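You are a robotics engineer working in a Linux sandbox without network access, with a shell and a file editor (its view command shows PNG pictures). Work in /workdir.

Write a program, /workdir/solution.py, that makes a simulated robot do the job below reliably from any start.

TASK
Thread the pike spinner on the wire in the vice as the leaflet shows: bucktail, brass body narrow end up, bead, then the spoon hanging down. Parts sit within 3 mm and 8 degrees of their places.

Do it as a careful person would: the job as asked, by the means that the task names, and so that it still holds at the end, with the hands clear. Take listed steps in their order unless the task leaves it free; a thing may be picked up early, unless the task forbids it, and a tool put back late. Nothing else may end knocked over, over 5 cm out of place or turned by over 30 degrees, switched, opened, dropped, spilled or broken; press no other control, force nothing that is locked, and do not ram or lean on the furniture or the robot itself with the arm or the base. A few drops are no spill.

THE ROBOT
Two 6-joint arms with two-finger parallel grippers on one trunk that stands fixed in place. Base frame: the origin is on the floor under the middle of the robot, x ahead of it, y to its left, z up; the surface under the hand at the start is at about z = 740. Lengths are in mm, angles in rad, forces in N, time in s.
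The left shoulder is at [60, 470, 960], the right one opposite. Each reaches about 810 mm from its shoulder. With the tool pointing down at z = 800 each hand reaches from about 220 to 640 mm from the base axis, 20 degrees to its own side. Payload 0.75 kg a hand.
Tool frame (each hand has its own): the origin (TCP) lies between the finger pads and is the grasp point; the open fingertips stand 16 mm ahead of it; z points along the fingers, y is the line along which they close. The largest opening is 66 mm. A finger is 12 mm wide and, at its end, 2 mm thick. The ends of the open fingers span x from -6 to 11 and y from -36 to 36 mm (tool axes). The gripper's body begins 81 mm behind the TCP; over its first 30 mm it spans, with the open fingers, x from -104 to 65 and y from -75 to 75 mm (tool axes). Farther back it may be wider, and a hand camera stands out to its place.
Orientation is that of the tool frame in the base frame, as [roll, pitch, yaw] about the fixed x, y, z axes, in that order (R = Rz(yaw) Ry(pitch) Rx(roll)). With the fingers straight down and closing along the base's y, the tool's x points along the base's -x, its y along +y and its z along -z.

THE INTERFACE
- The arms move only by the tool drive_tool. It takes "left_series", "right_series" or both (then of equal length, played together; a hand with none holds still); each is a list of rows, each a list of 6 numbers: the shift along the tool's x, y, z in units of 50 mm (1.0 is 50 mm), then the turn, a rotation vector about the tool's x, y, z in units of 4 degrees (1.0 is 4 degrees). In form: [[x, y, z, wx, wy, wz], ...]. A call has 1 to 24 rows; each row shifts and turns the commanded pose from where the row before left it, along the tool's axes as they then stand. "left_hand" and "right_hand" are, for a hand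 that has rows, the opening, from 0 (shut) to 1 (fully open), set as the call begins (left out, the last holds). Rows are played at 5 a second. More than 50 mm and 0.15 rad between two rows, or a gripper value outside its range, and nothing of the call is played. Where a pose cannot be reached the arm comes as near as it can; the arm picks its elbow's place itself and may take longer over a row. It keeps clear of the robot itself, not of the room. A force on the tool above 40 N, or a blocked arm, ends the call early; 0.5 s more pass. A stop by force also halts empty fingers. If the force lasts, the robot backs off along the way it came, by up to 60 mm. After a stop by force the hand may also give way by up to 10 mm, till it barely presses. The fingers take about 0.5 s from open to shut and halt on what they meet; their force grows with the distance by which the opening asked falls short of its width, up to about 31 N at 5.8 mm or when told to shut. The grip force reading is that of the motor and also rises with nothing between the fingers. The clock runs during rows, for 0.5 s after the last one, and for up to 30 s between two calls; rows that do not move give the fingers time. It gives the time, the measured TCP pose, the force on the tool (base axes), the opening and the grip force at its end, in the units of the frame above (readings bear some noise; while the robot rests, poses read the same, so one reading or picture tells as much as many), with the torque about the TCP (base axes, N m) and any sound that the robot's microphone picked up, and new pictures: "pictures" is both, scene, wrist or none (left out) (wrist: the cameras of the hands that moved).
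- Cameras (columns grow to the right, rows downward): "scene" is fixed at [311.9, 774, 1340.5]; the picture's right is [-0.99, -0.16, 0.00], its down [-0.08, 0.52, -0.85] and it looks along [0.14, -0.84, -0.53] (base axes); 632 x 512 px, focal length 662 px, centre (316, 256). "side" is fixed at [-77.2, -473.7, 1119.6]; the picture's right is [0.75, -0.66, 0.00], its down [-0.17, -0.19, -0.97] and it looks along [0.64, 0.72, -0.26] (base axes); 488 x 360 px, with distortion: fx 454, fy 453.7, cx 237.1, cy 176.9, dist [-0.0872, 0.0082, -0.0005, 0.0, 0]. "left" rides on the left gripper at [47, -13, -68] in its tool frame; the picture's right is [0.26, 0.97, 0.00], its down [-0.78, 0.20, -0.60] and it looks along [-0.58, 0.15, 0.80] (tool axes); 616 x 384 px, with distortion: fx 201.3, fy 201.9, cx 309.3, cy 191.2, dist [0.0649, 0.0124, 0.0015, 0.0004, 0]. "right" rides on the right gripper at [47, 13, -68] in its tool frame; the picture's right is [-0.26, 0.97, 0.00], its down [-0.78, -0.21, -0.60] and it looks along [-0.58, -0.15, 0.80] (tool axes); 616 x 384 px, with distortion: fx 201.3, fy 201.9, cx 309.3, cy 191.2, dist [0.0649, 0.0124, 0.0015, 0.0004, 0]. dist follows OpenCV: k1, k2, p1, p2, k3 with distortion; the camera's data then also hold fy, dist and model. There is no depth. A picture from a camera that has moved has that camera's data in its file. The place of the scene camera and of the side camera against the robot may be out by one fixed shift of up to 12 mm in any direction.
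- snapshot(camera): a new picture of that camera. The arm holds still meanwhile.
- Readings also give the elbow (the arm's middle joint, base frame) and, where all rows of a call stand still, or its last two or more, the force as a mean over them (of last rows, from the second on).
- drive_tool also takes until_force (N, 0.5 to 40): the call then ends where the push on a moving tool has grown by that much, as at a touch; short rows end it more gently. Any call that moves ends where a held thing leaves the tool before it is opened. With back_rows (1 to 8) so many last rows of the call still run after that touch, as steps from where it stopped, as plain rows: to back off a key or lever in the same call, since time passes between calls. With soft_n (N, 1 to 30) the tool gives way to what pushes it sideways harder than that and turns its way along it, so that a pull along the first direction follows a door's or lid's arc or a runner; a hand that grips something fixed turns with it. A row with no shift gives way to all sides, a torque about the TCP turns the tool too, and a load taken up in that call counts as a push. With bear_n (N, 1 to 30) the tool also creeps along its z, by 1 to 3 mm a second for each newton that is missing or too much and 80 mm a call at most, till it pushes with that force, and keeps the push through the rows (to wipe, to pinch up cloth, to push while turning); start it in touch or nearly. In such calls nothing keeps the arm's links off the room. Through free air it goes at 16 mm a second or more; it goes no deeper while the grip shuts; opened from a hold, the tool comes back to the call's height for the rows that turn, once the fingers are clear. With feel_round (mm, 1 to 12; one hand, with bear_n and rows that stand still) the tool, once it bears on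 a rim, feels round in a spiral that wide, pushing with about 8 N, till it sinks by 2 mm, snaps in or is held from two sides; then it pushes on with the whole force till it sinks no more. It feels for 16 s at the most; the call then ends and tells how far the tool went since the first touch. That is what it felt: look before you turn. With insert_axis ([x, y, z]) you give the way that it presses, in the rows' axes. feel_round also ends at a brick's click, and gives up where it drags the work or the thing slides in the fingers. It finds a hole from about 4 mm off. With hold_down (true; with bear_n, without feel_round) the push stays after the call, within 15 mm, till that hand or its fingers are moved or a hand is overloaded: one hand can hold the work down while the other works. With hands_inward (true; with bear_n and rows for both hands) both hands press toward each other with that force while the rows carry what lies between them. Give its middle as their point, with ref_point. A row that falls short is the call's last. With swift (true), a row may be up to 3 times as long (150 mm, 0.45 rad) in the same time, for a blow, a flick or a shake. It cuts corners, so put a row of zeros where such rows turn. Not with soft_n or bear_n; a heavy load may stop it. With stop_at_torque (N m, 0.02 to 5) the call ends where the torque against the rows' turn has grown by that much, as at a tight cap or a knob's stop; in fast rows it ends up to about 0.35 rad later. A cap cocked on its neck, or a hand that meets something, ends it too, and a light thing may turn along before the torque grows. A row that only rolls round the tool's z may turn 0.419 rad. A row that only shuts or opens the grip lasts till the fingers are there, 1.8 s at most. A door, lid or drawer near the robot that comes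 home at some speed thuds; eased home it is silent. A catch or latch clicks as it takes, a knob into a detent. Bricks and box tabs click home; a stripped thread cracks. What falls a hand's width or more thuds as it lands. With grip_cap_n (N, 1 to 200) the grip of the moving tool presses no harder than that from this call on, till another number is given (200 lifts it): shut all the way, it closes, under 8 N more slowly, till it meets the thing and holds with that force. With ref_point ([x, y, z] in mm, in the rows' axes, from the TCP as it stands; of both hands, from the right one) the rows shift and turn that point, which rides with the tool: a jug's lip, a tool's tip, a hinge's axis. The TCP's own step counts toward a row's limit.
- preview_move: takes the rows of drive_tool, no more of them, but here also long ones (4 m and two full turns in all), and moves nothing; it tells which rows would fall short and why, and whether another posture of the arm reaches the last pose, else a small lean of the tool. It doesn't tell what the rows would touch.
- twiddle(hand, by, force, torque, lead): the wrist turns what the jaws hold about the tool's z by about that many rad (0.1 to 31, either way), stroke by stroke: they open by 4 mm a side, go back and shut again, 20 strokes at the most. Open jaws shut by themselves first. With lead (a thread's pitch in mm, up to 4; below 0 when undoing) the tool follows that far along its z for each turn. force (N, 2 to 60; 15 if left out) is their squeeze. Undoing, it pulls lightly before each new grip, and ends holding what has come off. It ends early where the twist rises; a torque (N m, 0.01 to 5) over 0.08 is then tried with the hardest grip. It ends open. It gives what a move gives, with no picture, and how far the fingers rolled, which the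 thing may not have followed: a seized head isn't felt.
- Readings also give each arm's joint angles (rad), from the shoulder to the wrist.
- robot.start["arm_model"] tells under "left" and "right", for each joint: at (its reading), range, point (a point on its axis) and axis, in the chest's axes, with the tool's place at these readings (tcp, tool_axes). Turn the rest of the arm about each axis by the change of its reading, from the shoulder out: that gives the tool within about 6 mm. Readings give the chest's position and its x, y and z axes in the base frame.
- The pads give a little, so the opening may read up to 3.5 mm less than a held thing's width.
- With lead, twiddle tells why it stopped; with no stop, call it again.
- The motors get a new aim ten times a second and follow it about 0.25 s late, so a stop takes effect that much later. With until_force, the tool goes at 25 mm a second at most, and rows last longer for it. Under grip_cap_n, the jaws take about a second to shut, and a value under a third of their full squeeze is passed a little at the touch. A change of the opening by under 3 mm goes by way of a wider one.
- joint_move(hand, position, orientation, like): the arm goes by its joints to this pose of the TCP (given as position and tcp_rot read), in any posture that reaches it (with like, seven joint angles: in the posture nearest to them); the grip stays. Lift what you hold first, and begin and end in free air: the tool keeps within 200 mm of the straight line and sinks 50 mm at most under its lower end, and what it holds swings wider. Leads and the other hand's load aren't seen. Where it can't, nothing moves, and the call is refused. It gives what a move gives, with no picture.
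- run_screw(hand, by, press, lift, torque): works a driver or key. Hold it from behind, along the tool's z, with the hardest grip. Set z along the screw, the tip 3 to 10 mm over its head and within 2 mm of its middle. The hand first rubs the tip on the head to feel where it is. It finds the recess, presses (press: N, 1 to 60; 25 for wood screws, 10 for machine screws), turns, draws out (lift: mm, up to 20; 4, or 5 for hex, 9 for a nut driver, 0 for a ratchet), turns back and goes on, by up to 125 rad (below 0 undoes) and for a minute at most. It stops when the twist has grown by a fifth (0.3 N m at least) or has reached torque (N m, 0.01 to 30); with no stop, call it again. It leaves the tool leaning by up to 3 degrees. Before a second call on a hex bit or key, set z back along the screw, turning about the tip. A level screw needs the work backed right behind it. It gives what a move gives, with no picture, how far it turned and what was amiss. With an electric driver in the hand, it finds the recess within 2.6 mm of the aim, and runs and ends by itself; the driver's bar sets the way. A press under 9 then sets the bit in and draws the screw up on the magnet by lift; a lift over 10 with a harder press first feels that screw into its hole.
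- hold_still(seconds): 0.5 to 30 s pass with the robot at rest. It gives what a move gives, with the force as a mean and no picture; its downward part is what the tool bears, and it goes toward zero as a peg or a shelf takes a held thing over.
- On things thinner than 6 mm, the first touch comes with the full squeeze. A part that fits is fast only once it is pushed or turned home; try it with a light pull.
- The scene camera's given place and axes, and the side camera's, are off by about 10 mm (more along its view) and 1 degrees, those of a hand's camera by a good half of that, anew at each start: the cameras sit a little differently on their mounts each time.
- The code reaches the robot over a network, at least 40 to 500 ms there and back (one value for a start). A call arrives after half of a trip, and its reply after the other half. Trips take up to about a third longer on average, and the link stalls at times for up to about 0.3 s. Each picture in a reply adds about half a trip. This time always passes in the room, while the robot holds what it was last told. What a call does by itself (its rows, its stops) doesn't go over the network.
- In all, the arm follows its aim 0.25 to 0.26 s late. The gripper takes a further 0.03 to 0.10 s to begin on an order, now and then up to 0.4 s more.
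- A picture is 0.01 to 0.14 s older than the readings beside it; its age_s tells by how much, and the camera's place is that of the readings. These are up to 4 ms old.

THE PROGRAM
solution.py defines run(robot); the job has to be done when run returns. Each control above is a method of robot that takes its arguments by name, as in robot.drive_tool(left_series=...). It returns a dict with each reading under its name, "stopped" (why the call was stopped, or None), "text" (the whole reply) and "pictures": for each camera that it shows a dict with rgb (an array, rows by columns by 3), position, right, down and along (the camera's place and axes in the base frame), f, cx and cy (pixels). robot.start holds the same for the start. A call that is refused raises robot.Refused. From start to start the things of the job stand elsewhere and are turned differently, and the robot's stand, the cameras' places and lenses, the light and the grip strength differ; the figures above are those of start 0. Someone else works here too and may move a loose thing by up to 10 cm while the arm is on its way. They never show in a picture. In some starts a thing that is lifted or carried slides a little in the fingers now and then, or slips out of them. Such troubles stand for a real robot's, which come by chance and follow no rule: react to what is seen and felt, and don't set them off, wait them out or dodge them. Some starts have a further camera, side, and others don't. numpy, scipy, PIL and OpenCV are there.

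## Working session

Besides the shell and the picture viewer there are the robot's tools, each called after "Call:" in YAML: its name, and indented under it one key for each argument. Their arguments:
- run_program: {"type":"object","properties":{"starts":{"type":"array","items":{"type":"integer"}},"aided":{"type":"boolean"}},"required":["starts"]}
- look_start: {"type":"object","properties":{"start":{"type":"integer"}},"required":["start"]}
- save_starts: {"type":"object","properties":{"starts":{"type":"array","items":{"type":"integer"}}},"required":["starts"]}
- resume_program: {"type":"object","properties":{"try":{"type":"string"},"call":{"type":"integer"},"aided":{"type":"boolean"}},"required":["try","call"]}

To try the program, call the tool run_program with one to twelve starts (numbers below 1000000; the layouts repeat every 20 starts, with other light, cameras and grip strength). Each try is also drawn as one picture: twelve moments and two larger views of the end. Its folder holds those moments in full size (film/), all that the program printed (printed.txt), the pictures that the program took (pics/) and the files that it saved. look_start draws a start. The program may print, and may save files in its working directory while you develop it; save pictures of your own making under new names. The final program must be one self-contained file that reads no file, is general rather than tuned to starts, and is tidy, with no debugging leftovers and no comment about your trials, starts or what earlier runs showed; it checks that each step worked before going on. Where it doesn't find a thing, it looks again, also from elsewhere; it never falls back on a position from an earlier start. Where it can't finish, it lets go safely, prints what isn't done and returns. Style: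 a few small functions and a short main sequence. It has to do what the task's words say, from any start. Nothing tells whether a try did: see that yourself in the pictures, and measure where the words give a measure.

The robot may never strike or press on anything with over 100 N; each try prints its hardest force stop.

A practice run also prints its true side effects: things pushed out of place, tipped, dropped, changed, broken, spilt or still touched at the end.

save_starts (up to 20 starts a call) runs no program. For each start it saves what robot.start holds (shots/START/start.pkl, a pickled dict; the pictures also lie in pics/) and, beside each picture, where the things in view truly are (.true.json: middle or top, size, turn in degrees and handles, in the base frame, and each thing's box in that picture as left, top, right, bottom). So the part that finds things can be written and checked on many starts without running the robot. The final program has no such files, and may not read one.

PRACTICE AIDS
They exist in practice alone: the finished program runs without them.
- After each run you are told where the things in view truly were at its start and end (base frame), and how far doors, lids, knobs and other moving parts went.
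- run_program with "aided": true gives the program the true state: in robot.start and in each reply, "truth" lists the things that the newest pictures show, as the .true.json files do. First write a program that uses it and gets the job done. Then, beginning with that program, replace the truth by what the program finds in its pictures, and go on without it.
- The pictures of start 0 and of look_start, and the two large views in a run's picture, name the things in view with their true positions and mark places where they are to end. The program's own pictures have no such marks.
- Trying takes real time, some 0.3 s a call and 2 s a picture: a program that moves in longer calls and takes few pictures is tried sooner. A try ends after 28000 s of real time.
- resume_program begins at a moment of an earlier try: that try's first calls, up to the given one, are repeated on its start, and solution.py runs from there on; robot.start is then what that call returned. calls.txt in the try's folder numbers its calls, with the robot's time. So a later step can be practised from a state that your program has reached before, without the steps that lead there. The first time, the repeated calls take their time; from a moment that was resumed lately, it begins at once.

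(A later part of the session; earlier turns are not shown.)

```bash
cd /workdir && sed -n 1,620p solution.py
```

```text
"""Thread the pike spinner on the wire in the vice: bucktail, brass body, bead, spoon.

Both arms are first calibrated against the board. Each part is then found, picked up and led over the
wire's tip under the eyes of both hand cameras, and looked at on its seat before the next one follows.

Places are in mm in the board's frame: the origin lies under the vice, x points away from the robot
and z is the base frame's. Poses are 4 x 4 matrices; a part's z runs along its bore, towards its top.
"""
from contextlib import suppress
from copy import copy
from functools import cached_property
from itertools import islice, product, takewhile

import cv2
import numpy as np
from scipy.ndimage import gaussian_filter1d
from scipy.optimize import least_squares
from scipy.spatial import ConvexHull
from scipy.spatial.transform import Rotation

TABLE, BOARD, FOOT, WIRE_TOP = 740.0, 750.0, 762.0, 942.0
BOARD_HALF, FOOT_RADIUS = np.array([110.0, 210.0]), 45.0
LEAFLET_HALF, LEAFLET_LENGTH, LEAFLET_LEAN = 210.0, 303.0, np.radians(30)
POST, PINS = (-45, -150), [(20, 155), (-45, 95), (20, -100)]
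UP = np.array([0.0, 0.0, 1.0])
OPEN, FINGERTIP, PAD_MIDDLE = 66.0, 16.0, 3.2
TIPS = np.array([PAD_MIDDLE, 0, FINGERTIP])


class Trouble(Exception):
    """A step did not work."""


class Shifted(Trouble):
    """A step did not work, and the board may no longer be where it was measured."""


class Lost(Trouble):
    """A step cannot work, however often it is tried."""


# ---------------------------------------------------------------- geometry

def rot_y(angle):
    c, s = np.cos(angle), np.sin(angle)
    return np.array([[c, 0, s], [0, 1, 0], [-s, 0, c]])


def rot_z(angle):
    c, s = np.cos(angle), np.sin(angle)
    return np.array([[c, -s, 0], [s, c, 0], [0, 0, 1]])


def rot_about(degrees):
    """Rotation matrix of a rotation vector given in degrees."""
    return cv2.Rodrigues(np.radians(np.asarray(degrees, float)))[0]


def frame(place=(0, 0, 0), axes=np.eye(3)):
    pose = np.eye(4)
    pose[:3, :3], pose[:3, 3] = axes, place
    return pose


def inverse(pose):
    return frame(-pose[:3, 3] @ pose[:3, :3], pose[:3, :3].T)


def moved(pose, points):
    return np.asarray(points, float) @ pose[:3, :3].T + pose[:3, 3]


def nudged(pose, shift, turn=(0, 0, 0)):
    """The pose shifted and turned (degrees) about its own origin, along its parent's axes."""
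    return frame(pose[:3, 3] + shift, rot_about(turn) @ pose[:3, :3])


def pointing(heading, tilt, roll=0):
    """Tool axes for fingers that lean by tilt from straight down towards heading (all degrees)."""
    return rot_z(np.radians(heading)) @ rot_y(np.radians(180 - tilt)) @ rot_z(np.radians(roll))


def unit(vectors):
    return vectors / (np.linalg.norm(vectors, axis=-1, keepdims=True) + 1e-9)


def bearing(vector):
    return np.degrees(np.arctan2(vector[1], vector[0]))


def wrapped(degrees):
    return (degrees + 180) % 360 - 180


def along_sides(corners, step):
    """Points spread along a chain of corners, and the chain's direction at each."""
    points, ways = [], []
    for a, b in zip(np.array(corners[:-1], float), np.array(corners[1:], float)):
        count = max(2, int(np.linalg.norm(b - a) / step))
        points.append(a + (b - a) * np.linspace(0.06, 0.94, count)[:, None])
        ways.append(np.tile(unit(b - a), (count, 1)))
    return np.vstack(points), np.vstack(ways)


def plan_grid(xs, ys, z):
    return np.stack(np.broadcast_arrays(xs[:, None], ys, z), -1).astype(float)


def ground(points, margin=0):
    """Height of the highest of the vice's foot, the board and the table within the margin of the points."""
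    places = np.asarray(points)[..., :2]
    on_foot = np.linalg.norm(places, axis=-1) < FOOT_RADIUS + margin
    on_board = (np.abs(places) < BOARD_HALF + margin).all(-1)
    return np.select([on_foot, on_board], [FOOT, BOARD], TABLE)


# ---------------------------------------------------------------- pictures

class View:
    """A picture with its lens and its camera's pose."""

    def __init__(self, picture, arm=None):
        self.rgb = cv2.GaussianBlur(picture["rgb"].astype(np.float32), (0, 0), 0.6)
        self.focal = np.array([picture["f"], picture.get("fy", picture["f"])])
        self.centre = np.array([picture["cx"], picture["cy"]])
        self.dist = np.array(picture.get("dist", np.zeros(5)), float)
        self.pose = frame(picture["position"], np.transpose([picture[k] for k in ("right", "down", "along")]))
        self.fingers = []
        if arm:
            self.joints, self.pose = arm.joints, arm.tool() @ arm.mount
            self.fingers = finger_frames(inverse(arm.mount), arm.width)

    def project(self, points):
        """Pixels of points given in the camera's own frame."""
        x, y = np.moveaxis(points[..., :2] / np.maximum(points[..., 2:], 0.1), -1, 0)
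        r2 = x * x + y * y
        k1, k2, p1, p2 = self.dist[:4]
        gain = 1 + k1 * r2 + k2 * r2 * r2 + 2 * p1 * y + 2 * p2 * x
        return np.stack([x * gain + p2 * r2, y * gain + p1 * r2], -1) * self.focal + self.centre

    def pixels(self, points):
        return self.project(moved(inverse(self.pose), points))

    @cached_property
    def light(self):
        return self.rgb.max(2)

    @cached_property
    def warmth(self):
        """High on wood, low on the grey board and on paper, undefined on and next to black things."""
        red, blue = self.rgb[..., 0], self.rgb[..., 2]
        return np.where(cv2.erode(self.light, np.ones((3, 3))) > 35, 100 * (red - blue) / (red + blue + 10), np.nan)

    @cached_property
    def tone(self):
        """Colours on a scale that makes edges in light and in shade alike."""
        return 30 * np.log(self.rgb + 25)


def sample(image, pixels):
    """The image's values at the pixels; undefined outside it."""
    grid = np.clip(pixels, -9, 9999).reshape(-1, pixels.shape[-2], 2).astype(np.float32)
    values = cv2.remap(image, grid, None, cv2.INTER_LINEAR, borderValue=(np.nan,) * 4)
    return values.reshape(pixels.shape[:-1] + image.shape[2:])


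def steps_across(image, pixels, normals, reach):
    """Offsets along the normals and how steeply the image rises (or its colour changes) at each."""
    offsets = np.arange(-reach - 3, reach + 3.1, 0.5)
    profile = sample(image, pixels[:, None] + offsets[:, None] * normals[:, None])
    slope = 2 * gaussian_filter1d(profile, 1.4, axis=1, order=1, truncate=3)
    slope = np.linalg.norm(slope, axis=2) if slope.ndim == 3 else slope
    return offsets[5:-5], np.nan_to_num(slope[:, 5:-5])


def nearest_edges(image, pixels, normals, reach):
    """The clearest edge within reach along each normal, nearer ones preferred, and its strength."""
    offsets, slope = steps_across(image, pixels, normals, reach)
    inner = slope[:, 1:-1]
    peaks = inner * ((inner >= slope[:, :-2]) & (inner > slope[:, 2:]))
    best = (peaks * (1 - 0.6 * (offsets[1:-1] / (reach + 1)) ** 2)).argmax(1)
    rows = np.arange(len(pixels))
    before, top, after = (slope[rows, best + k] for k in range(3))
    offset = offsets[best + 1] + 0.25 * np.clip((before - after) / (before - 2 * top + after - 1e-6), -2, 2)
    return pixels + offset[:, None] * normals, peaks[rows, best]


def drawn_lines(points, ways):
    """An outline of fixed lines; the image rises towards the right of their direction in the picture."""
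    def outline(view, pose):
        way = unit(view.project(moved(pose, points + ways)) - view.project(moved(pose, points)))
        return points, np.c_[-way[:, 1], way[:, 0]]
    return outline


def fit_edges(views, image, outline, placed, spread, reaches, least):
    """Fit a shape to the edges in the views.

    placed(x, view) is the shape's pose in the camera's frame for the unknowns x, which are expected within
    spread of zero. outline(view, pose) gives points on the shape's outline and their normals in the picture.
    Returns x and the share of the outline that lies on an edge; a view that shows little of it counts for little.
    """
    x = np.zeros(len(spread))
    for reach in reaches:
        sights = []
        for view in views:
            pose = placed(x, view)
            points, normals = outline(view, pose)
            if len(points):
                found, strength = nearest_edges(getattr(view, image), view.project(moved(pose, points)), normals, reach)
                clear = strength > least
                sights.append((view, points[clear], found[clear], normals[clear], len(points)))

        def misses(guess):
            return [((view.project(moved(placed(guess, view), points)) - found) * normals).sum(1)
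                    for view, points, found, normals, _ in sights]

        def costs(guess):
            scale = max(0.5, reach / 5)
            off = np.concatenate(misses(guess) + [[]]) / scale
            return np.r_[np.sign(off) * np.sqrt(np.log1p(off * off)), guess / spread]

        x = least_squares(costs, x, x_scale=spread, max_nfev=10, ftol=1e-3).x
    counts = np.array([sight[-1] for sight in sights])
    shares, weights = [(np.abs(off) < 1).sum() for off in misses(x)] / counts, np.minimum(counts, 25)
    return x, shares @ weights / max(weights.sum(), 1)


# ---------------------------------------------------------------- the arms

UPPER_ARM, FOREARM, HAND, ELBOW_BEND = 305.9, 300.0, 199.8, 0.1974
LOWEST = np.array([-2.9, -1.7, 0.2, -1.7, -1.75, -2.98])
HIGHEST = np.array([2.9, 1.2, 2.95, 1.7, 2.1, 2.98])
SLACK = np.array([0, 0.025, 0.1, 0.3, 0.04, 0.04])
NEGLIGIBLE = np.array([0.5, 0.5, 1, 6, 6, 6]) * 1e-3
STILL = [0.0] * 6


class Arm:
    """One arm: its kinematics, the errors of its readings and a drive that makes up for its soft joints."""

    def __init__(self, robot, side, board):
        self.robot, self.side = robot, side
        self.sign = 1 if side == "right" else -1
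        self.shoulder = np.array(robot.start["chest position"]) + [60, -470 * self.sign, 0]
        axes = [[-0.256 * self.sign, 0.9666, 0],
                [-0.777, -0.2055 * self.sign, -0.5955],
                [-0.576, -0.1525 * self.sign, 0.803]]
        self.mount = frame([47.5, 12.8 * self.sign, -68.2], Rotation.from_matrix(np.transpose(axes)).as_matrix())
        self.base, self.offsets, self.flange = inverse(board), np.zeros(6), frame()
        self.held = None
        self.read(robot.start)
        self.aim = self.command(self.joints)

    def chain(self, q):
        """Elbow, wrist and tool pose in the base frame for the joint angles q."""
        waist = rot_z(self.sign * q[0])
        forearm = waist @ rot_y(q[1] + q[2])
        hand = forearm @ rot_z(self.sign * q[3]) @ rot_y(q[4]) @ rot_z(self.sign * q[5])
        elbow = self.shoulder + UPPER_ARM * waist @ rot_y(q[1] + ELBOW_BEND)[:, 2]
        wrist = elbow + FOREARM * forearm[:, 2]
        return elbow, wrist, frame(wrist + HAND * hand[:, 2], hand)

    def unchain(self, pose):
        """Both sets of joint angles for a tool pose in the base frame; none where it is too far."""
        wrist = pose[:3, 3] - HAND * pose[:3, 2] - self.shoulder
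        span = np.linalg.norm(wrist)
        if not 100 < span < UPPER_ARM + FOREARM - 0.5:
            return []
        lean, heading = np.arccos(wrist[2] / span), np.arctan2(wrist[1], wrist[0])
        upper = lean - np.arccos((span ** 2 + UPPER_ARM ** 2 - FOREARM ** 2) / (2 * span * UPPER_ARM)) - ELBOW_BEND
        fore = lean + np.arccos((span ** 2 - UPPER_ARM ** 2 + FOREARM ** 2) / (2 * span * FOREARM))
        m = (rot_z(heading) @ rot_y(fore)).T @ pose[:3, :3]
        return [np.array([self.sign * heading, upper, fore - upper, self.sign * np.arctan2(k * m[1, 2], k * m[0, 2]),
                          k * np.arccos(np.clip(m[2, 2], -1, 1)), self.sign * np.arctan2(k * m[2, 1], -k * m[2, 0])])
                for k in (1, -1)]

    def tool(self, q=None):
        """Where the tool truly is when the joints read q (or as they read now)."""
        return self.base @ self.chain((self.joints if q is None else q) + self.offsets)[2] @ self.flange

    def solve(self, pose, near=None, bend=0.25):
        """Joint readings that put the tool truly at the pose with the wrist bent, or None."""
        options = [q - self.offsets for q in self.unchain(inverse(self.base) @ pose @ inverse(self.flange))]
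        if options:
            q = min(options, key=lambda q: abs(q[3]) if near is None else np.abs(q - near).sum())
            slack = 0 if near is None else SLACK
            if (q > LOWEST - slack).all() and (q < HIGHEST + slack).all() and abs(q[4]) > bend:
                return q
        return None

    def nearest(self, pose, near):
        """Joint readings close to near that bring the tool to the pose, if need be at a slight slant."""
        def costs(q):
            miss = inverse(pose) @ self.tool(q)
            return np.r_[miss[:3, 3], 40 * Rotation.from_matrix(miss[:3, :3]).as_rotvec(), 3 * (q - near)]

        q = self.solve(pose, near, bend=0.08)
        if q is not None and np.abs(q - near).max() < 0.8:
            return q
        low, high = LOWEST - SLACK, HIGHEST + SLACK
        best = least_squares(costs, np.clip(near, low, high), bounds=(low, high))
        if np.linalg.norm(best.fun) > 12:
            raise Trouble(f"the {self.side} hand cannot get there")
        return best.x

    def command(self, q, way=0):
        """The command that brings the joints to q against the arm's weight and, turning that way, their friction."""
        elbow, wrist, tool = self.chain(q)
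        outward = rot_z(self.sign * q[0])[:, 0]
        upper, fore, hand = np.array([elbow - self.shoulder, wrist - elbow, HAND * tool[:3, 2]]) @ outward
        reach = (upper + fore + hand - 450) / 100
        sag = [0, 1.9 + 0.0445 * upper + 0.035 * fore + 0.019 * hand, 0.036 * fore + 0.014 * hand, 0, 0.012 * hand, 0]
        return q + (way * np.array([5, 12.4 + 1.5 * reach, 7.4 + 0.7 * reach, 2.5, 2, 3]) - sag) / 1000

    def read(self, reply):
        self.width, self.force = reply[self.side + "_grip_width"], reply[self.side + "_ft_force"]
        self.joints = np.delete(reply[self.side + "_joint angles"], 2)
        axes = Rotation.from_euler("xyz", reply[self.side + "_tcp_rot"]).as_matrix()
        finer = min(self.unchain(frame(reply[self.side + "_position"], axes)) or [self.joints],
                    key=lambda q: np.abs(q - self.joints).sum())
        if np.abs(finer - self.joints).max() < 0.02:
            self.joints = finer
        if reply.get("stopped"):
            self.aim = self.joints
        return reply

    def play(self, rows, **options):
        return self.read(self.robot.drive_tool(**{self.side + "_series": rows}, **options))

    def rows_to(self, aim, pace):
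        """Rows that carry the command straight to the joint angles aim, by at most pace mm each."""
        def steps(count):
            poses = [self.chain(q)[2] for q in np.linspace(self.aim, aim, count + 1)]
            moves = [inverse(a) @ b for a, b in zip(poses, poses[1:])]
            return np.array([np.r_[move[:3, 3], Rotation.from_matrix(move[:3, :3]).as_rotvec()] for move in moves])

        sizes = np.linalg.norm(steps(12).reshape(-1, 2, 3), axis=2) / [pace, 0.135]
        rows = steps(int(max(12 * sizes.max(), np.abs(aim - self.aim).max() / 0.15)) + 1)
        self.aim = aim
        return (rows / np.repeat([50, np.radians(4)], 3)).tolist()

    def run_rows(self, rows):
        for first in range(0, len(rows), 24):
            reason = self.play(rows[first:first + 24]).get("stopped")
            if reason:
                raise Trouble(f"the {self.side} hand stopped: {reason}")

    def swing(self, stops, pace):
        """A free move through the given joint angles; the joint move at its end makes the command known exactly."""
        self.run_rows([row for q in stops for row in self.rows_to(self.command(q), pace) + [STILL]])
        pose = self.chain(self.aim)[2]
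        turn = Rotation.from_matrix(pose[:3, :3]).as_euler("xyz")
        with suppress(self.robot.Refused):
            self.read(self.robot.joint_move(hand=self.side, position=pose[:3, 3].tolist(), orientation=turn.tolist(),
                                            like=np.insert(self.aim, 2, 0).tolist()))

    def go(self, pose, within=1.0, tries=1, pace=10):
        """Straight moves to a pose nearby, each first taking up the joints' slack; returns how far it is still."""
        goal = self.nearest(pose, self.joints)
        for _ in range(tries):
            way = np.sign(goal - self.joints) * (np.abs(goal - self.joints) > NEGLIGIBLE)
            rows = self.rows_to(self.command(self.joints, way), 30) + self.rows_to(self.command(goal, way), pace)
            self.run_rows(rows + [STILL])
            short = pose[:3, 3] - self.tool()[:3, 3]
            if np.linalg.norm(short) < within:
                break
        return short

    def grip(self, width, **options):
        self.play([STILL] * 5, **{self.side + "_hand": min(width / OPEN, 1)}, **options)

    def look(self):
        return View(self.play([STILL], pictures="wrist")["pictures"][self.side], self)


# ---------------------------------------------------------------- keeping clear

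BOX_POINTS = np.array(list(product(np.linspace(-1, 1, 4), (-1, 1), (-1, 1))))


def finger_extent(back):
    """Least x, greatest x and thickness of a finger, so far back from its tip."""
    return -1.9 - 0.356 * back, 8.3 + 0.185 * back, 1.5 + 0.474 * back


def hand_boxes(sign, width, stroke):
    """Middles and half sizes of boxes that enclose a hand whose fingers close by stroke, in its tool frame."""
    boxes = [[(32, 12.8 * sign - 18, -115), (63, 12.8 * sign + 18, -58)], [(-35, -75, -150), (35, 75, -81)],
             [(-104, -35, -160), (-35, 35, -81)], [(-45, -45, -230), (45, 45, -150)]]
    slices = (0, 1, 4, 8, 13, 19, 28, 40, 56, 76, 97)
    for (front, back), side in product(zip(slices, slices[1:]), (-1, 1)):
        low, high, thick = finger_extent(min(back, 70))
        boxes.append([(low, side * (width - stroke) / 2, FINGERTIP - back),
                      (high, side * (width / 2 + thick), FINGERTIP - front)])
    boxes = np.array(boxes)
    return boxes.mean(1), np.abs(boxes[:, 1] - boxes[:, 0]) / 2


def apart(balls, others):
    """The least gap between two sets of balls."""
    return (np.linalg.norm(balls[:, None, :3] - others[:, :3], axis=2) - balls[:, 3:] - others[:, 3]).min()


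def column(x, y, low, high, radius, step=8):
    return [(x, y, z, radius) for z in np.linspace(low, high, int((high - low) / step) + 2)]


POST_AND_PINS = column(*POST, BOARD, 814, 8) + [(x, y, BOARD + z, 2.5) for x, y in PINS for z in (3, 7)]
VICE = column(0, 0, 770, 776, 10) + column(0, 0, 788, 792, 17) + [
    (r * np.cos(a), r * np.sin(a), FOOT - 6, 6) for r in (22, 39) for a in np.linspace(0, 2 * np.pi, r * 2 // 3)]
STACK = column(0, 0, 795, 850, 15) + column(0, 0, 860, 900, 11) + column(0, 0, 905, WIRE_TOP, 4)


class Room:
    """What is known of the things on the table, and how far an arm stays from them."""

    def __init__(self, robot):
        board = find_board([View(robot.start["pictures"][camera]) for camera in ("scene", "left", "right")])
        self.arms = [Arm(robot, side, board) for side in ("left", "right")]
        self.leaflet = frame([BOARD_HALF[0] + 15, 0, TABLE])
        self.loose, self.balks = {}, []

    def other(self, arm):
        return self.arms[arm is self.arms[0]]

    def balked(self, tool):
        """How often a grasp from about this tool pose has failed."""
        return sum(np.abs((tool - balk) * [40, 40, 40, 1]).max() < 15 for balk in self.balks)

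    def behind_leaflet(self, points):
        """How deep the points lie in the leaflet's wedge; negative outside."""
        x, y, z = np.moveaxis(moved(inverse(self.leaflet), points), -1, 0)
        return np.minimum(np.minimum(x * np.cos(LEAFLET_LEAN) - z * np.sin(LEAFLET_LEAN), LEAFLET_HALF - np.abs(y)),
                          LEAFLET_LENGTH * np.cos(LEAFLET_LEAN) - z)

    def obstacles(self, arm, but, alone):
        """Balls (x, y, z, radius) that enclose everything in the arm's way."""
        balls = [POST_AND_PINS, VICE] + [STACK] * ("stack" not in but)
        balls += [part.balls() for name, part in self.loose.items() if name not in but]
        if not alone:
            other = self.other(arm)
            hand = [(0, 0, 0), (0, 0, -45), (0, 35, -105), (0, -35, -105), (-65, 0, -115), (40, 0, -85), (0, 0, -180)]
            radii = [12 + 0.4 * other.width, 35 + 0.3 * other.width, 50, 50, 50, 35, 55]
            balls += [np.c_[moved(other.tool(), hand), radii], self.links(other, other.joints)]
        return np.vstack(balls)

    @staticmethod
    def links(arm, q):
        elbow, wrist, _ = arm.chain(q + arm.offsets)
        return np.c_[moved(arm.base, np.linspace(elbow, wrist, 6)), np.full(6, 45)]

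    def gauge(self, arm, width, but=(), load=None, alone=False, stroke=0):
        """A function that tells the arm's least distance from all things for given joint angles."""
        middles, halves = hand_boxes(arm.sign, width, stroke)
        if load is not None:
            middles, halves = np.r_[middles, load[:, :3]], np.r_[halves, np.tile(load[:, 3:], 3)]
        hull = (middles[:, None] + BOX_POINTS * halves[:, None]).reshape(-1, 3)
        balls = self.obstacles(arm, but, alone)

        def clearance(q):
            tool, links = arm.tool(q), self.links(arm, q)
            points = moved(tool, hull)
            outside = np.maximum(np.abs(moved(inverse(tool), balls[:, :3])[:, None] - middles) - halves, 0)
            return min((points[:, 2] - ground(points, 1.5)).min(), -self.behind_leaflet(points).max() - 4,
                       (np.sqrt((outside ** 2).sum(2).min(1)) - balls[:, 3]).min(), apart(links, balls),
                       -self.behind_leaflet(links[:, :3]).max() - 45, links[:, 2].min() - BOARD - 45,
                       moved(inverse(arm.base), points)[:, 0].min() - 170)
        return clearance


def detours(start, goal):
    """Ever wider ways round from start to goal, as joint angles to pass."""
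    random = np.random.default_rng(0)
    for scatter in np.linspace(0.05, 0.6, 300):
        lift = np.array([0, -1, 0, 0, 0, 0]) * scatter * random.uniform(0.3, 1.5)
        shares = (random.uniform(0, 1, 1), (0, 1))[random.integers(2)]
        yield [np.clip(start + share * (goal - start) + lift + random.normal(0, scatter / 2, 6), LOWEST, HIGHEST)
               for share in shares]


def short_ways(arm, goal):
    """Ways that first rise to the goal's height and then cross over to it."""
    here, there = arm.tool(), arm.tool(goal)
    for back, share, rise in product((0, 40, 80), (0.6, 0.9, 1.2), (5, 25)):
        shift = (share * (here - there)[:3, 3] - back * there[:3, 2]) * [1, 1, 0] + rise * UP
        q = arm.solve(nudged(there, shift), goal, bend=0)
        if q is not None:
            yield [q]


def route(start, goal, ways, clearance, margin):
    """Joint angles to pass on the first of the ways from start to goal that keeps the margin, or else a part of it."""
    ends = [(q, clearance(q) - 2) for q in (start, goal)]

    def free(a, b, least):
        way = np.linspace(a, b, int(np.abs((b - a) * [2, 2, 1.5, 0.7, 0.7, 0.4]).sum() / 0.05) + 2)
        return all(clearance(q) > min([least] + [near + 40 * np.abs(q - end).max() for end, near in ends])
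                   for q in way[np.argsort(np.abs(np.linspace(-1, 1, len(way))))])

    for share, vias in product((1, 0.65, 0.35), ways):
        if all(free(a, b, share * margin) for a, b in zip([start] + vias, vias + [goal])):
            return vias + [goal]
    raise Trouble("there is no free way")


def travel(room, arm, goal, margin=25):
    """Take the arm to the joint angles goal, round everything; a part is carried slowly and the short way."""
    if goal is None:
        raise Trouble(f"the {arm.side} hand cannot get there")
    load = Part(arm.held.name, arm.held.hold).balls() if arm.held else None
    ways = [[], *(short_ways(arm, goal) if arm.held else ()), *detours(arm.joints, goal)]
    arm.swing(route(arm.joints, goal, ways, room.gauge(arm, arm.width, load=load), margin), 20 if arm.held else 42)


def park(room, arm):
    """Take the arm up and to its own side."""
    goal = np.array([0.15, -0.25, 1.75, 0, 1.3, 0])
    if np.abs(arm.joints - goal).max() > 0.1:
        travel(room, arm, goal)


def heading_of(arm, point):
    """The direction in which the arm faces the point, in degrees."""
    return bearing(point - moved(arm.base, arm.shoulder))


def viewpoint(room, arm, target, distance, heading, tilt, margin):
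    """Joint angles from which the hand's camera sees the target from about this side, or None."""
    clearance = room.gauge(arm, OPEN)
    changes = product((0, 15, -15, 30, -30, 50, -50), (0, -10, 10, -20, 20, 35), (0, 30, -30, 60, -60), (0, 20, 45))
    for turn, lean, roll, back in sorted(changes, key=lambda c: np.abs(c) @ [1, 1.2, 0.4, 1]):
        sight = pointing(heading + turn, tilt + lean, roll)
        axes = sight @ rot_y(np.radians(15))
        q = arm.solve(frame(target - (distance + back) * sight[:, 2] - axes @ arm.mount[:3, 3], axes), bend=0.15)
        if q is not None and clearance(q) > margin:
            return q
    return None


# ---------------------------------------------------------------- calibration on the board

BOARD_OUTLINE = drawn_lines(*along_sides([(x * BOARD_HALF[0], y * BOARD_HALF[1], BOARD) for x, y in
                                          ((-1, -1), (1, -1), (1, 1), (-1, 1), (-1, -1))], 6))


def find_board(views):
    """The board's rough pose in the frame in which the views' cameras are given."""
    xs, ys = np.arange(200, 900, 4), np.arange(-550, 600, 4)
    total = 0
    for view in views:
        warmth = sample(view.warmth, view.pixels(plan_grid(xs, ys, BOARD)))
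        known = np.isfinite(warmth).astype(np.float32)
        around = cv2.blur(np.nan_to_num(warmth), (15, 15)) / (cv2.blur(known, (15, 15)) + 1e-6)
        total = total + np.nan_to_num(np.clip(around - warmth, -6, 6))
    options = []
    for yaw in np.radians(np.arange(-30, 31, 2)):
        local = plan_grid(np.arange(-220, 221, 4), np.arange(-260, 261, 4), 0) @ rot_z(yaw)
        inside = (BOARD_HALF - np.abs(local[..., :2])).min(-1)
        match = cv2.matchTemplate(total, (np.sign(inside) * (np.abs(inside) < 20)).astype(np.float32), cv2.TM_CCORR)
        i, j = np.unravel_index(match.argmax(), match.shape)
        options.append((match.max(), xs[i] + 220, ys[j] + 260, yaw))
    _, x, y, yaw = max(options)
    return frame([x, y, 0], rot_z(yaw))


def contrast(view, image, inner, outer, most):
    """How much the image rises from the inner to the outer points, for each set of them."""
    rise = sample(image, view.pixels(outer)) - sample(image, view.pixels(inner))
    return np.nan_to_num(np.clip(rise, -most, most)).mean(-1)


def finger_edges():
    """Points on the open fingers' edges as the hand's own camera sees them, and the edges' directions."""
    points, ways = [], []
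    for side in (-1, 1):
        y = side * OPEN / 2
        for edge in ([(13, y + side * 12.5, -9), (8.5, y + side * 1.1, 15)], [(6.5, y, 16), (0, y, 16)],
                     [(-2.3, y + side * 0.1, 15), (-15.1, y + side * 3.55, -21)]):
            edge_points, edge_ways = along_sides(edge, 1.8)
            points.append(edge_points)
            ways.append(edge_ways * side)
    return np.vstack(points), np.vstack(ways)


def fit_mount(arm, views):
    """Find from the open fingers in its pictures where the camera sits on the hand; tells whether that worked."""
    view = copy(views[0])
    view.light = np.median([each.light for each in views], axis=0)
    outline = drawn_lines(*finger_edges())
    points, normals = outline(view, inverse(arm.mount))
    shifts = 1.6 * np.array(list(product(range(-12, 13), range(-12, 13), range(-24, 25))))
    pixels = view.project(moved(inverse(arm.mount), points) - shifts[:, None])
    outside, inside = (np.log(sample(view.light, pixels + step * normals) + 20) for step in (3, -3))
    rough = arm.mount @ frame(shifts[np.nansum(outside - inside, 1).argmax()])
    x, share = fit_edges([view], "light", outline, lambda x, _: inverse(nudged(rough, x[:3], x[3:])),
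                         np.array([3, 3, 3, 0.3, 0.3, 0.3]), (5, 3, 2), 5)
    if share < 0.75:
        return False
    arm.mount = nudged(rough, x[:3], x[3:])
    return True


def fit_arm(arm, views):
    """Find from the board's edges in its pictures by how much the arm's readings are out; tells whether that worked.

    Besides the lasting errors, each posture may have a small one of its own.
    """
    def placed(x, view):
        model.base, model.offsets, model.flange = nudged(rough, x[:3]), x[3:9], nudged(frame(), x[9:12], x[12:15])
        return inverse(model.tool(view.joints + x[15:].reshape(-1, 6)[views.index(view)]) @ arm.mount)

    for view in views:
        view.pose = arm.chain(view.joints)[2] @ arm.mount
    model, rough = copy(arm), inverse(find_board(views))
    spread = np.repeat([20, 1, 0.04, 0.5, 0.3, 0.001], [2, 1, 6, 3, 3, 6 * len(views)])
    x, share = fit_edges(views, "warmth", BOARD_OUTLINE, placed, spread, (25, 15, 8, 4, 2), 2)
    if share < 0.3:
        return False
    for view in views:
```

Call:
run_program:
  starts: [260,261,262,263,264,265,266,267,268,269,270,271]

```text
start 260: the program ran to its end; ended at 602 s after 331 calls; force stops 0; side effects: none; picture: runs/053_start260/film.png
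truly, at the start (base frame, mm): yellow bucktail middle [379.0, 71.0, 760.0], turned -82.0 degrees; brass spinner body middle [423.0, -58.0, 764.0], turned 108.0 degrees; red bead middle [569.0, 209.0, 757.0], turned 145.0 degrees; spinner spoon middle [436.0, -14.0, 758.0], turned 155.0 degrees; spinner vice middle [520.0, 50.0, 846.0], turned -90.0 degrees; spinner board middle [520.0, 50.0, 779.0], turned -90.0 degrees
truly, at the end (base frame, mm): yellow bucktail middle [520.0, 50.0, 832.0], turned -28.0 degrees; brass spinner body middle [520.0, 50.0, 866.0], turned 152.0 degrees; red bead middle [520.0, 50.0, 887.0], turned 97.0 degrees; spinner spoon middle [521.0, 45.0, 880.0], turned -94.0 degrees
The spinner is threaded.

start 261: the program ran to its end; ended at 791 s after 363 calls; force stops 0; side effects: none; picture: runs/053_start261/film.png
truly, at the start (base frame, mm): yellow bucktail middle [556.0, 71.0, 770.0], turned 35.0 degrees; brass spinner body middle [512.0, 268.0, 764.0], turned 98.0 degrees; red bead middle [495.0, -107.0, 747.0], turned -162.0 degrees; spinner spoon middle [464.0, -45.0, 758.0], turned -137.0 degrees; spinner vice middle [520.0, 150.0, 846.0], turned -90.0 degrees; spinner board middle [520.0, 150.0, 779.0], turned -90.0 degrees; pike spinner leaflet middle [780.0, 161.0, 873.0], turned -81.0 degrees
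truly, at the end (base frame, mm): yellow bucktail middle [520.0, 150.0, 832.0], turned -39.0 degrees; brass spinner body middle [520.0, 150.0, 866.0], turned 61.0 degrees; red bead middle [521.0, 150.0, 887.0], turned 73.0 degrees; spinner spoon middle [520.0, 146.0, 880.0], turned -90.0 degrees
The spinner is threaded.

start 262: the program ran to its end; ended at 605 s after 338 calls; force stops 0; side effects: none; picture: runs/053_start262/film.png
truly, at the start (base frame, mm): yellow bucktail middle [564.0, 146.0, 770.0], turned 33.0 degrees; brass spinner body middle [552.0, -152.0, 764.0], turned -128.0 degrees; red bead middle [461.0, 198.0, 757.0], turned -77.0 degrees; spinner spoon middle [438.0, -109.0, 758.0], turned 32.0 degrees; spinner vice middle [520.0, 50.0, 846.0], turned -90.0 degrees; spinner board middle [520.0, 50.0, 779.0], turned -90.0 degrees
truly, at the end (base frame, mm): yellow bucktail middle [521.0, 50.0, 832.0], turned 66.0 degrees; brass spinner body middle [520.0, 50.0, 866.0], turned -163.0 degrees; red bead middle [520.0, 51.0, 887.0], turned -100.0 degrees; spinner spoon middle [520.0, 46.0, 880.0], turned -92.0 degrees
The spinner is threaded.

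start 263: the program ran to its end; ended at 610 s after 322 calls; force stops 0; side effects: none; picture: runs/053_start263/film.png
truly, at the start (base frame, mm): yellow bucktail middle [429.0, -101.0, 770.0], turned 26.0 degrees; brass spinner body middle [430.0, -150.0, 764.0], turned -8.0 degrees; red bead middle [611.0, 155.0, 757.0], turned -137.0 degrees; spinner spoon middle [378.0, -58.0, 744.0], turned 147.0 degrees; spinner vice middle [520.0, -50.0, 846.0], turned -90.0 degrees; spinner board middle [520.0, -50.0, 779.0], turned -90.0 degrees
truly, at the end (base frame, mm): yellow bucktail middle [519.0, -50.0, 832.0], turned 87.0 degrees; brass spinner body middle [519.0, -51.0, 866.0], turned 97.0 degrees; red bead middle [520.0, -50.0, 887.0], turned 138.0 degrees; spinner spoon middle [520.0, -54.0, 880.0], turned -92.0 degrees
The spinner is threaded.

start 264: the program ran to its end; ended at 558 s after 304 calls; force stops 0; side effects: none; picture: runs/053_start264/film.png
truly, at the start (base frame, mm): yellow bucktail middle [532.0, 301.0, 760.0], turned 135.0 degrees; brass spinner body middle [621.0, 72.0, 764.0], turned 39.0 degrees; red bead middle [457.0, -153.0, 757.0], turned 59.0 degrees; spinner spoon middle [447.0, 88.0, 758.0], turned -71.0 degrees; spinner vice middle [520.0, 50.0, 846.0], turned -90.0 degrees; spinner board middle [520.0, 50.0, 779.0], turned -90.0 degrees
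truly, at the end (base frame, mm): yellow bucktail middle [520.0, 51.0, 832.0], turned 33.0 degrees; brass spinner body middle [520.0, 50.0, 866.0], turned 33.0 degrees; red bead middle [519.0, 50.0, 887.0], turned 27.0 degrees; spinner spoon middle [519.0, 46.0, 880.0], turned -90.0 degrees
The spinner is threaded.

start 265: the program ran to its end; ended at 630 s after 349 calls; force stops 0; side effects: none; picture: runs/053_start265/film.png
truly, at the start (base frame, mm): yellow bucktail middle [522.0, 154.0, 770.0], turned -144.0 degrees; brass spinner body middle [533.0, -285.0, 747.0], turned 23.0 degrees; red bead middle [543.0, -201.0, 757.0], turned -83.0 degrees; spinner spoon middle [367.0, -37.0, 744.0], turned 27.0 degrees; spinner vice middle [520.0, -50.0, 846.0], turned -90.0 degrees; spinner board middle [520.0, -50.0, 779.0], turned -90.0 degrees
truly, at the end (base frame, mm): yellow bucktail middle [520.0, -49.0, 832.0], turned 134.0 degrees; brass spinner body middle [520.0, -49.0, 866.0], turned 101.0 degrees; red bead middle [521.0, -49.0, 887.0], turned -115.0 degrees; spinner spoon middle [520.0, -54.0, 880.0], turned -93.0 degrees
The spinner is threaded.

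start 266: the program ran to its end; ended at 580 s after 320 calls; force stops 0; side effects: none; picture: runs/053_start266/film.png
truly, at the start (base frame, mm): yellow bucktail middle [422.0, 239.0, 770.0], turned -7.0 degrees; brass spinner body middle [420.0, 331.0, 764.0], turned 60.0 degrees; red bead middle [383.0, -41.0, 747.0], turned 105.0 degrees; spinner spoon middle [590.0, 212.0, 758.0], turned 137.0 degrees; spinner vice middle [520.0, 150.0, 846.0], turned -90.0 degrees; spinner board middle [520.0, 150.0, 779.0], turned -90.0 degrees
truly, at the end (base frame, mm): yellow bucktail middle [521.0, 150.0, 832.0], turned -149.0 degrees; brass spinner body middle [521.0, 150.0, 866.0], turned 9.0 degrees; red bead middle [521.0, 150.0, 887.0], turned 153.0 degrees; spinner spoon middle [521.0, 145.0, 880.0], turned -90.0 degrees; spinner vice middle [520.0, 150.0, 846.0], turned -90.0 degrees
The spinner is threaded.

start 267: the program ran to its end; ended at 694 s after 349 calls; force stops 0; side effects: none; picture: runs/053_start267/film.png
truly, at the start (base frame, mm): yellow bucktail middle [496.0, 305.0, 770.0], turned -56.0 degrees; brass spinner body middle [536.0, -30.0, 764.0], turned 12.0 degrees; red bead middle [437.0, 274.0, 757.0], turned 16.0 degrees; spinner spoon middle [453.0, -113.0, 744.0], turned -148.0 degrees; spinner vice middle [520.0, 150.0, 846.0], turned -90.0 degrees; spinner board middle [520.0, 150.0, 779.0], turned -90.0 degrees; pike spinner leaflet middle [768.0, 122.0, 873.0], turned -92.0 degrees
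truly, at the end (base frame, mm): yellow bucktail middle [520.0, 151.0, 832.0], turned -47.0 degrees; brass spinner body middle [520.0, 151.0, 866.0], turned -60.0 degrees; red bead middle [520.0, 151.0, 887.0], turned -35.0 degrees; spinner spoon middle [520.0, 147.0, 880.0], turned -90.0 degrees
The spinner is threaded.

start 268: the program ran to its end; ended at 632 s after 330 calls; force stops 0; side effects: none; picture: runs/053_start268/film.png
truly, at the start (base frame, mm): yellow bucktail middle [430.0, 169.0, 760.0], turned 176.0 degrees; brass spinner body middle [558.0, 202.0, 764.0], turned 40.0 degrees; red bead middle [432.0, -74.0, 747.0], turned -84.0 degrees; spinner spoon middle [630.0, 275.0, 758.0], turned 73.0 degrees; spinner vice middle [570.0, 100.0, 846.0], turned -90.0 degrees; spinner board middle [570.0, 100.0, 779.0], turned -90.0 degrees
truly, at the end (base frame, mm): yellow bucktail middle [570.0, 100.0, 832.0], turned 72.0 degrees; brass spinner body middle [570.0, 101.0, 866.0], turned -2.0 degrees; red bead middle [571.0, 101.0, 887.0], turned -71.0 degrees; spinner spoon middle [571.0, 96.0, 880.0], turned -89.0 degrees
The spinner is threaded.

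start 269: the program ran to its end; ended at 686 s after 331 calls; force stops 0; side effects: none; picture: runs/053_start269/film.png
truly, at the start (base frame, mm): yellow bucktail middle [414.0, -24.0, 770.0], turned -162.0 degrees; brass spinner body middle [498.0, -107.0, 764.0], turned -135.0 degrees; red bead middle [401.0, -69.0, 747.0], turned 80.0 degrees; spinner spoon middle [471.0, 191.0, 758.0], turned -125.0 degrees; spinner vice middle [520.0, 50.0, 846.0], turned -90.0 degrees; spinner board middle [520.0, 50.0, 779.0], turned -90.0 degrees
truly, at the end (base frame, mm): yellow bucktail middle [519.0, 49.0, 832.0], turned -96.0 degrees; brass spinner body middle [519.0, 49.0, 866.0], turned 156.0 degrees; red bead middle [520.0, 50.0, 887.0], turned 123.0 degrees; spinner spoon middle [519.0, 45.0, 880.0], turned -89.0 degrees
The spinner is threaded.

start 270: the program ran to its end; ended at 708 s after 395 calls; force stops 0; side effects: none; picture: runs/053_start270/film.png
truly, at the start (base frame, mm): yellow bucktail middle [423.0, -34.0, 770.0], turned 1.0 degrees; brass spinner body middle [668.0, 159.0, 747.0], turned -99.0 degrees; red bead middle [547.0, 281.0, 747.0], turned 64.0 degrees; spinner spoon middle [437.0, 9.0, 758.0], turned 152.0 degrees; spinner vice middle [520.0, 50.0, 846.0], turned -90.0 degrees; spinner board middle [520.0, 50.0, 779.0], turned -90.0 degrees
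truly, at the end (base frame, mm): yellow bucktail middle [520.0, 49.0, 832.0], turned 35.0 degrees; brass spinner body middle [519.0, 49.0, 866.0], turned -66.0 degrees; red bead middle [519.0, 50.0, 887.0], turned 118.0 degrees; spinner spoon middle [520.0, 46.0, 880.0], turned -92.0 degrees
The spinner is threaded.

start 271: the program ran to its end; ended at 683 s after 377 calls; force stops 0; side effects: none; picture: runs/053_start271/film.png
truly, at the start (base frame, mm): yellow bucktail middle [375.0, 52.0, 760.0], turned -35.0 degrees; brass spinner body middle [425.0, 222.0, 764.0], turned 113.0 degrees; red bead middle [428.0, 76.0, 757.0], turned -122.0 degrees; spinner spoon middle [376.0, -35.0, 744.0], turned 111.0 degrees; spinner vice middle [520.0, 150.0, 846.0], turned -90.0 degrees; spinner board middle [520.0, 150.0, 779.0], turned -90.0 degrees
truly, at the end (base frame, mm): yellow bucktail middle [521.0, 149.0, 832.0], turned -45.0 degrees; brass spinner body middle [520.0, 149.0, 866.0], turned 167.0 degrees; red bead middle [520.0, 149.0, 887.0], turned -119.0 degrees; spinner spoon middle [521.0, 144.0, 880.0], turned -88.0 degrees; spinner vice middle [520.0, 149.0, 846.0], turned -89.0 degrees
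The spinner is threaded.
```

```bash
cd /workdir; for d in runs/053_*; do echo "== $d"; cat $d/printed.txt; done; ls runs/053_start261
```

```text
== runs/053_start260
The spinner is threaded.
== runs/053_start261
The spinner is threaded.
== runs/053_start262
The spinner is threaded.
== runs/053_start263
The spinner is threaded.
== runs/053_start264
The spinner is threaded.
== runs/053_start265
The spinner is threaded.
== runs/053_start266
The spinner is threaded.
== runs/053_start267
The spinner is threaded.
== runs/053_start268
The spinner is threaded.
== runs/053_start269
The spinner is threaded.
== runs/053_start270
The spinner is threaded.
== runs/053_start271
The spinner is threaded.
calls.txt
film
film.png
pics
printed.txt
solution.py
```

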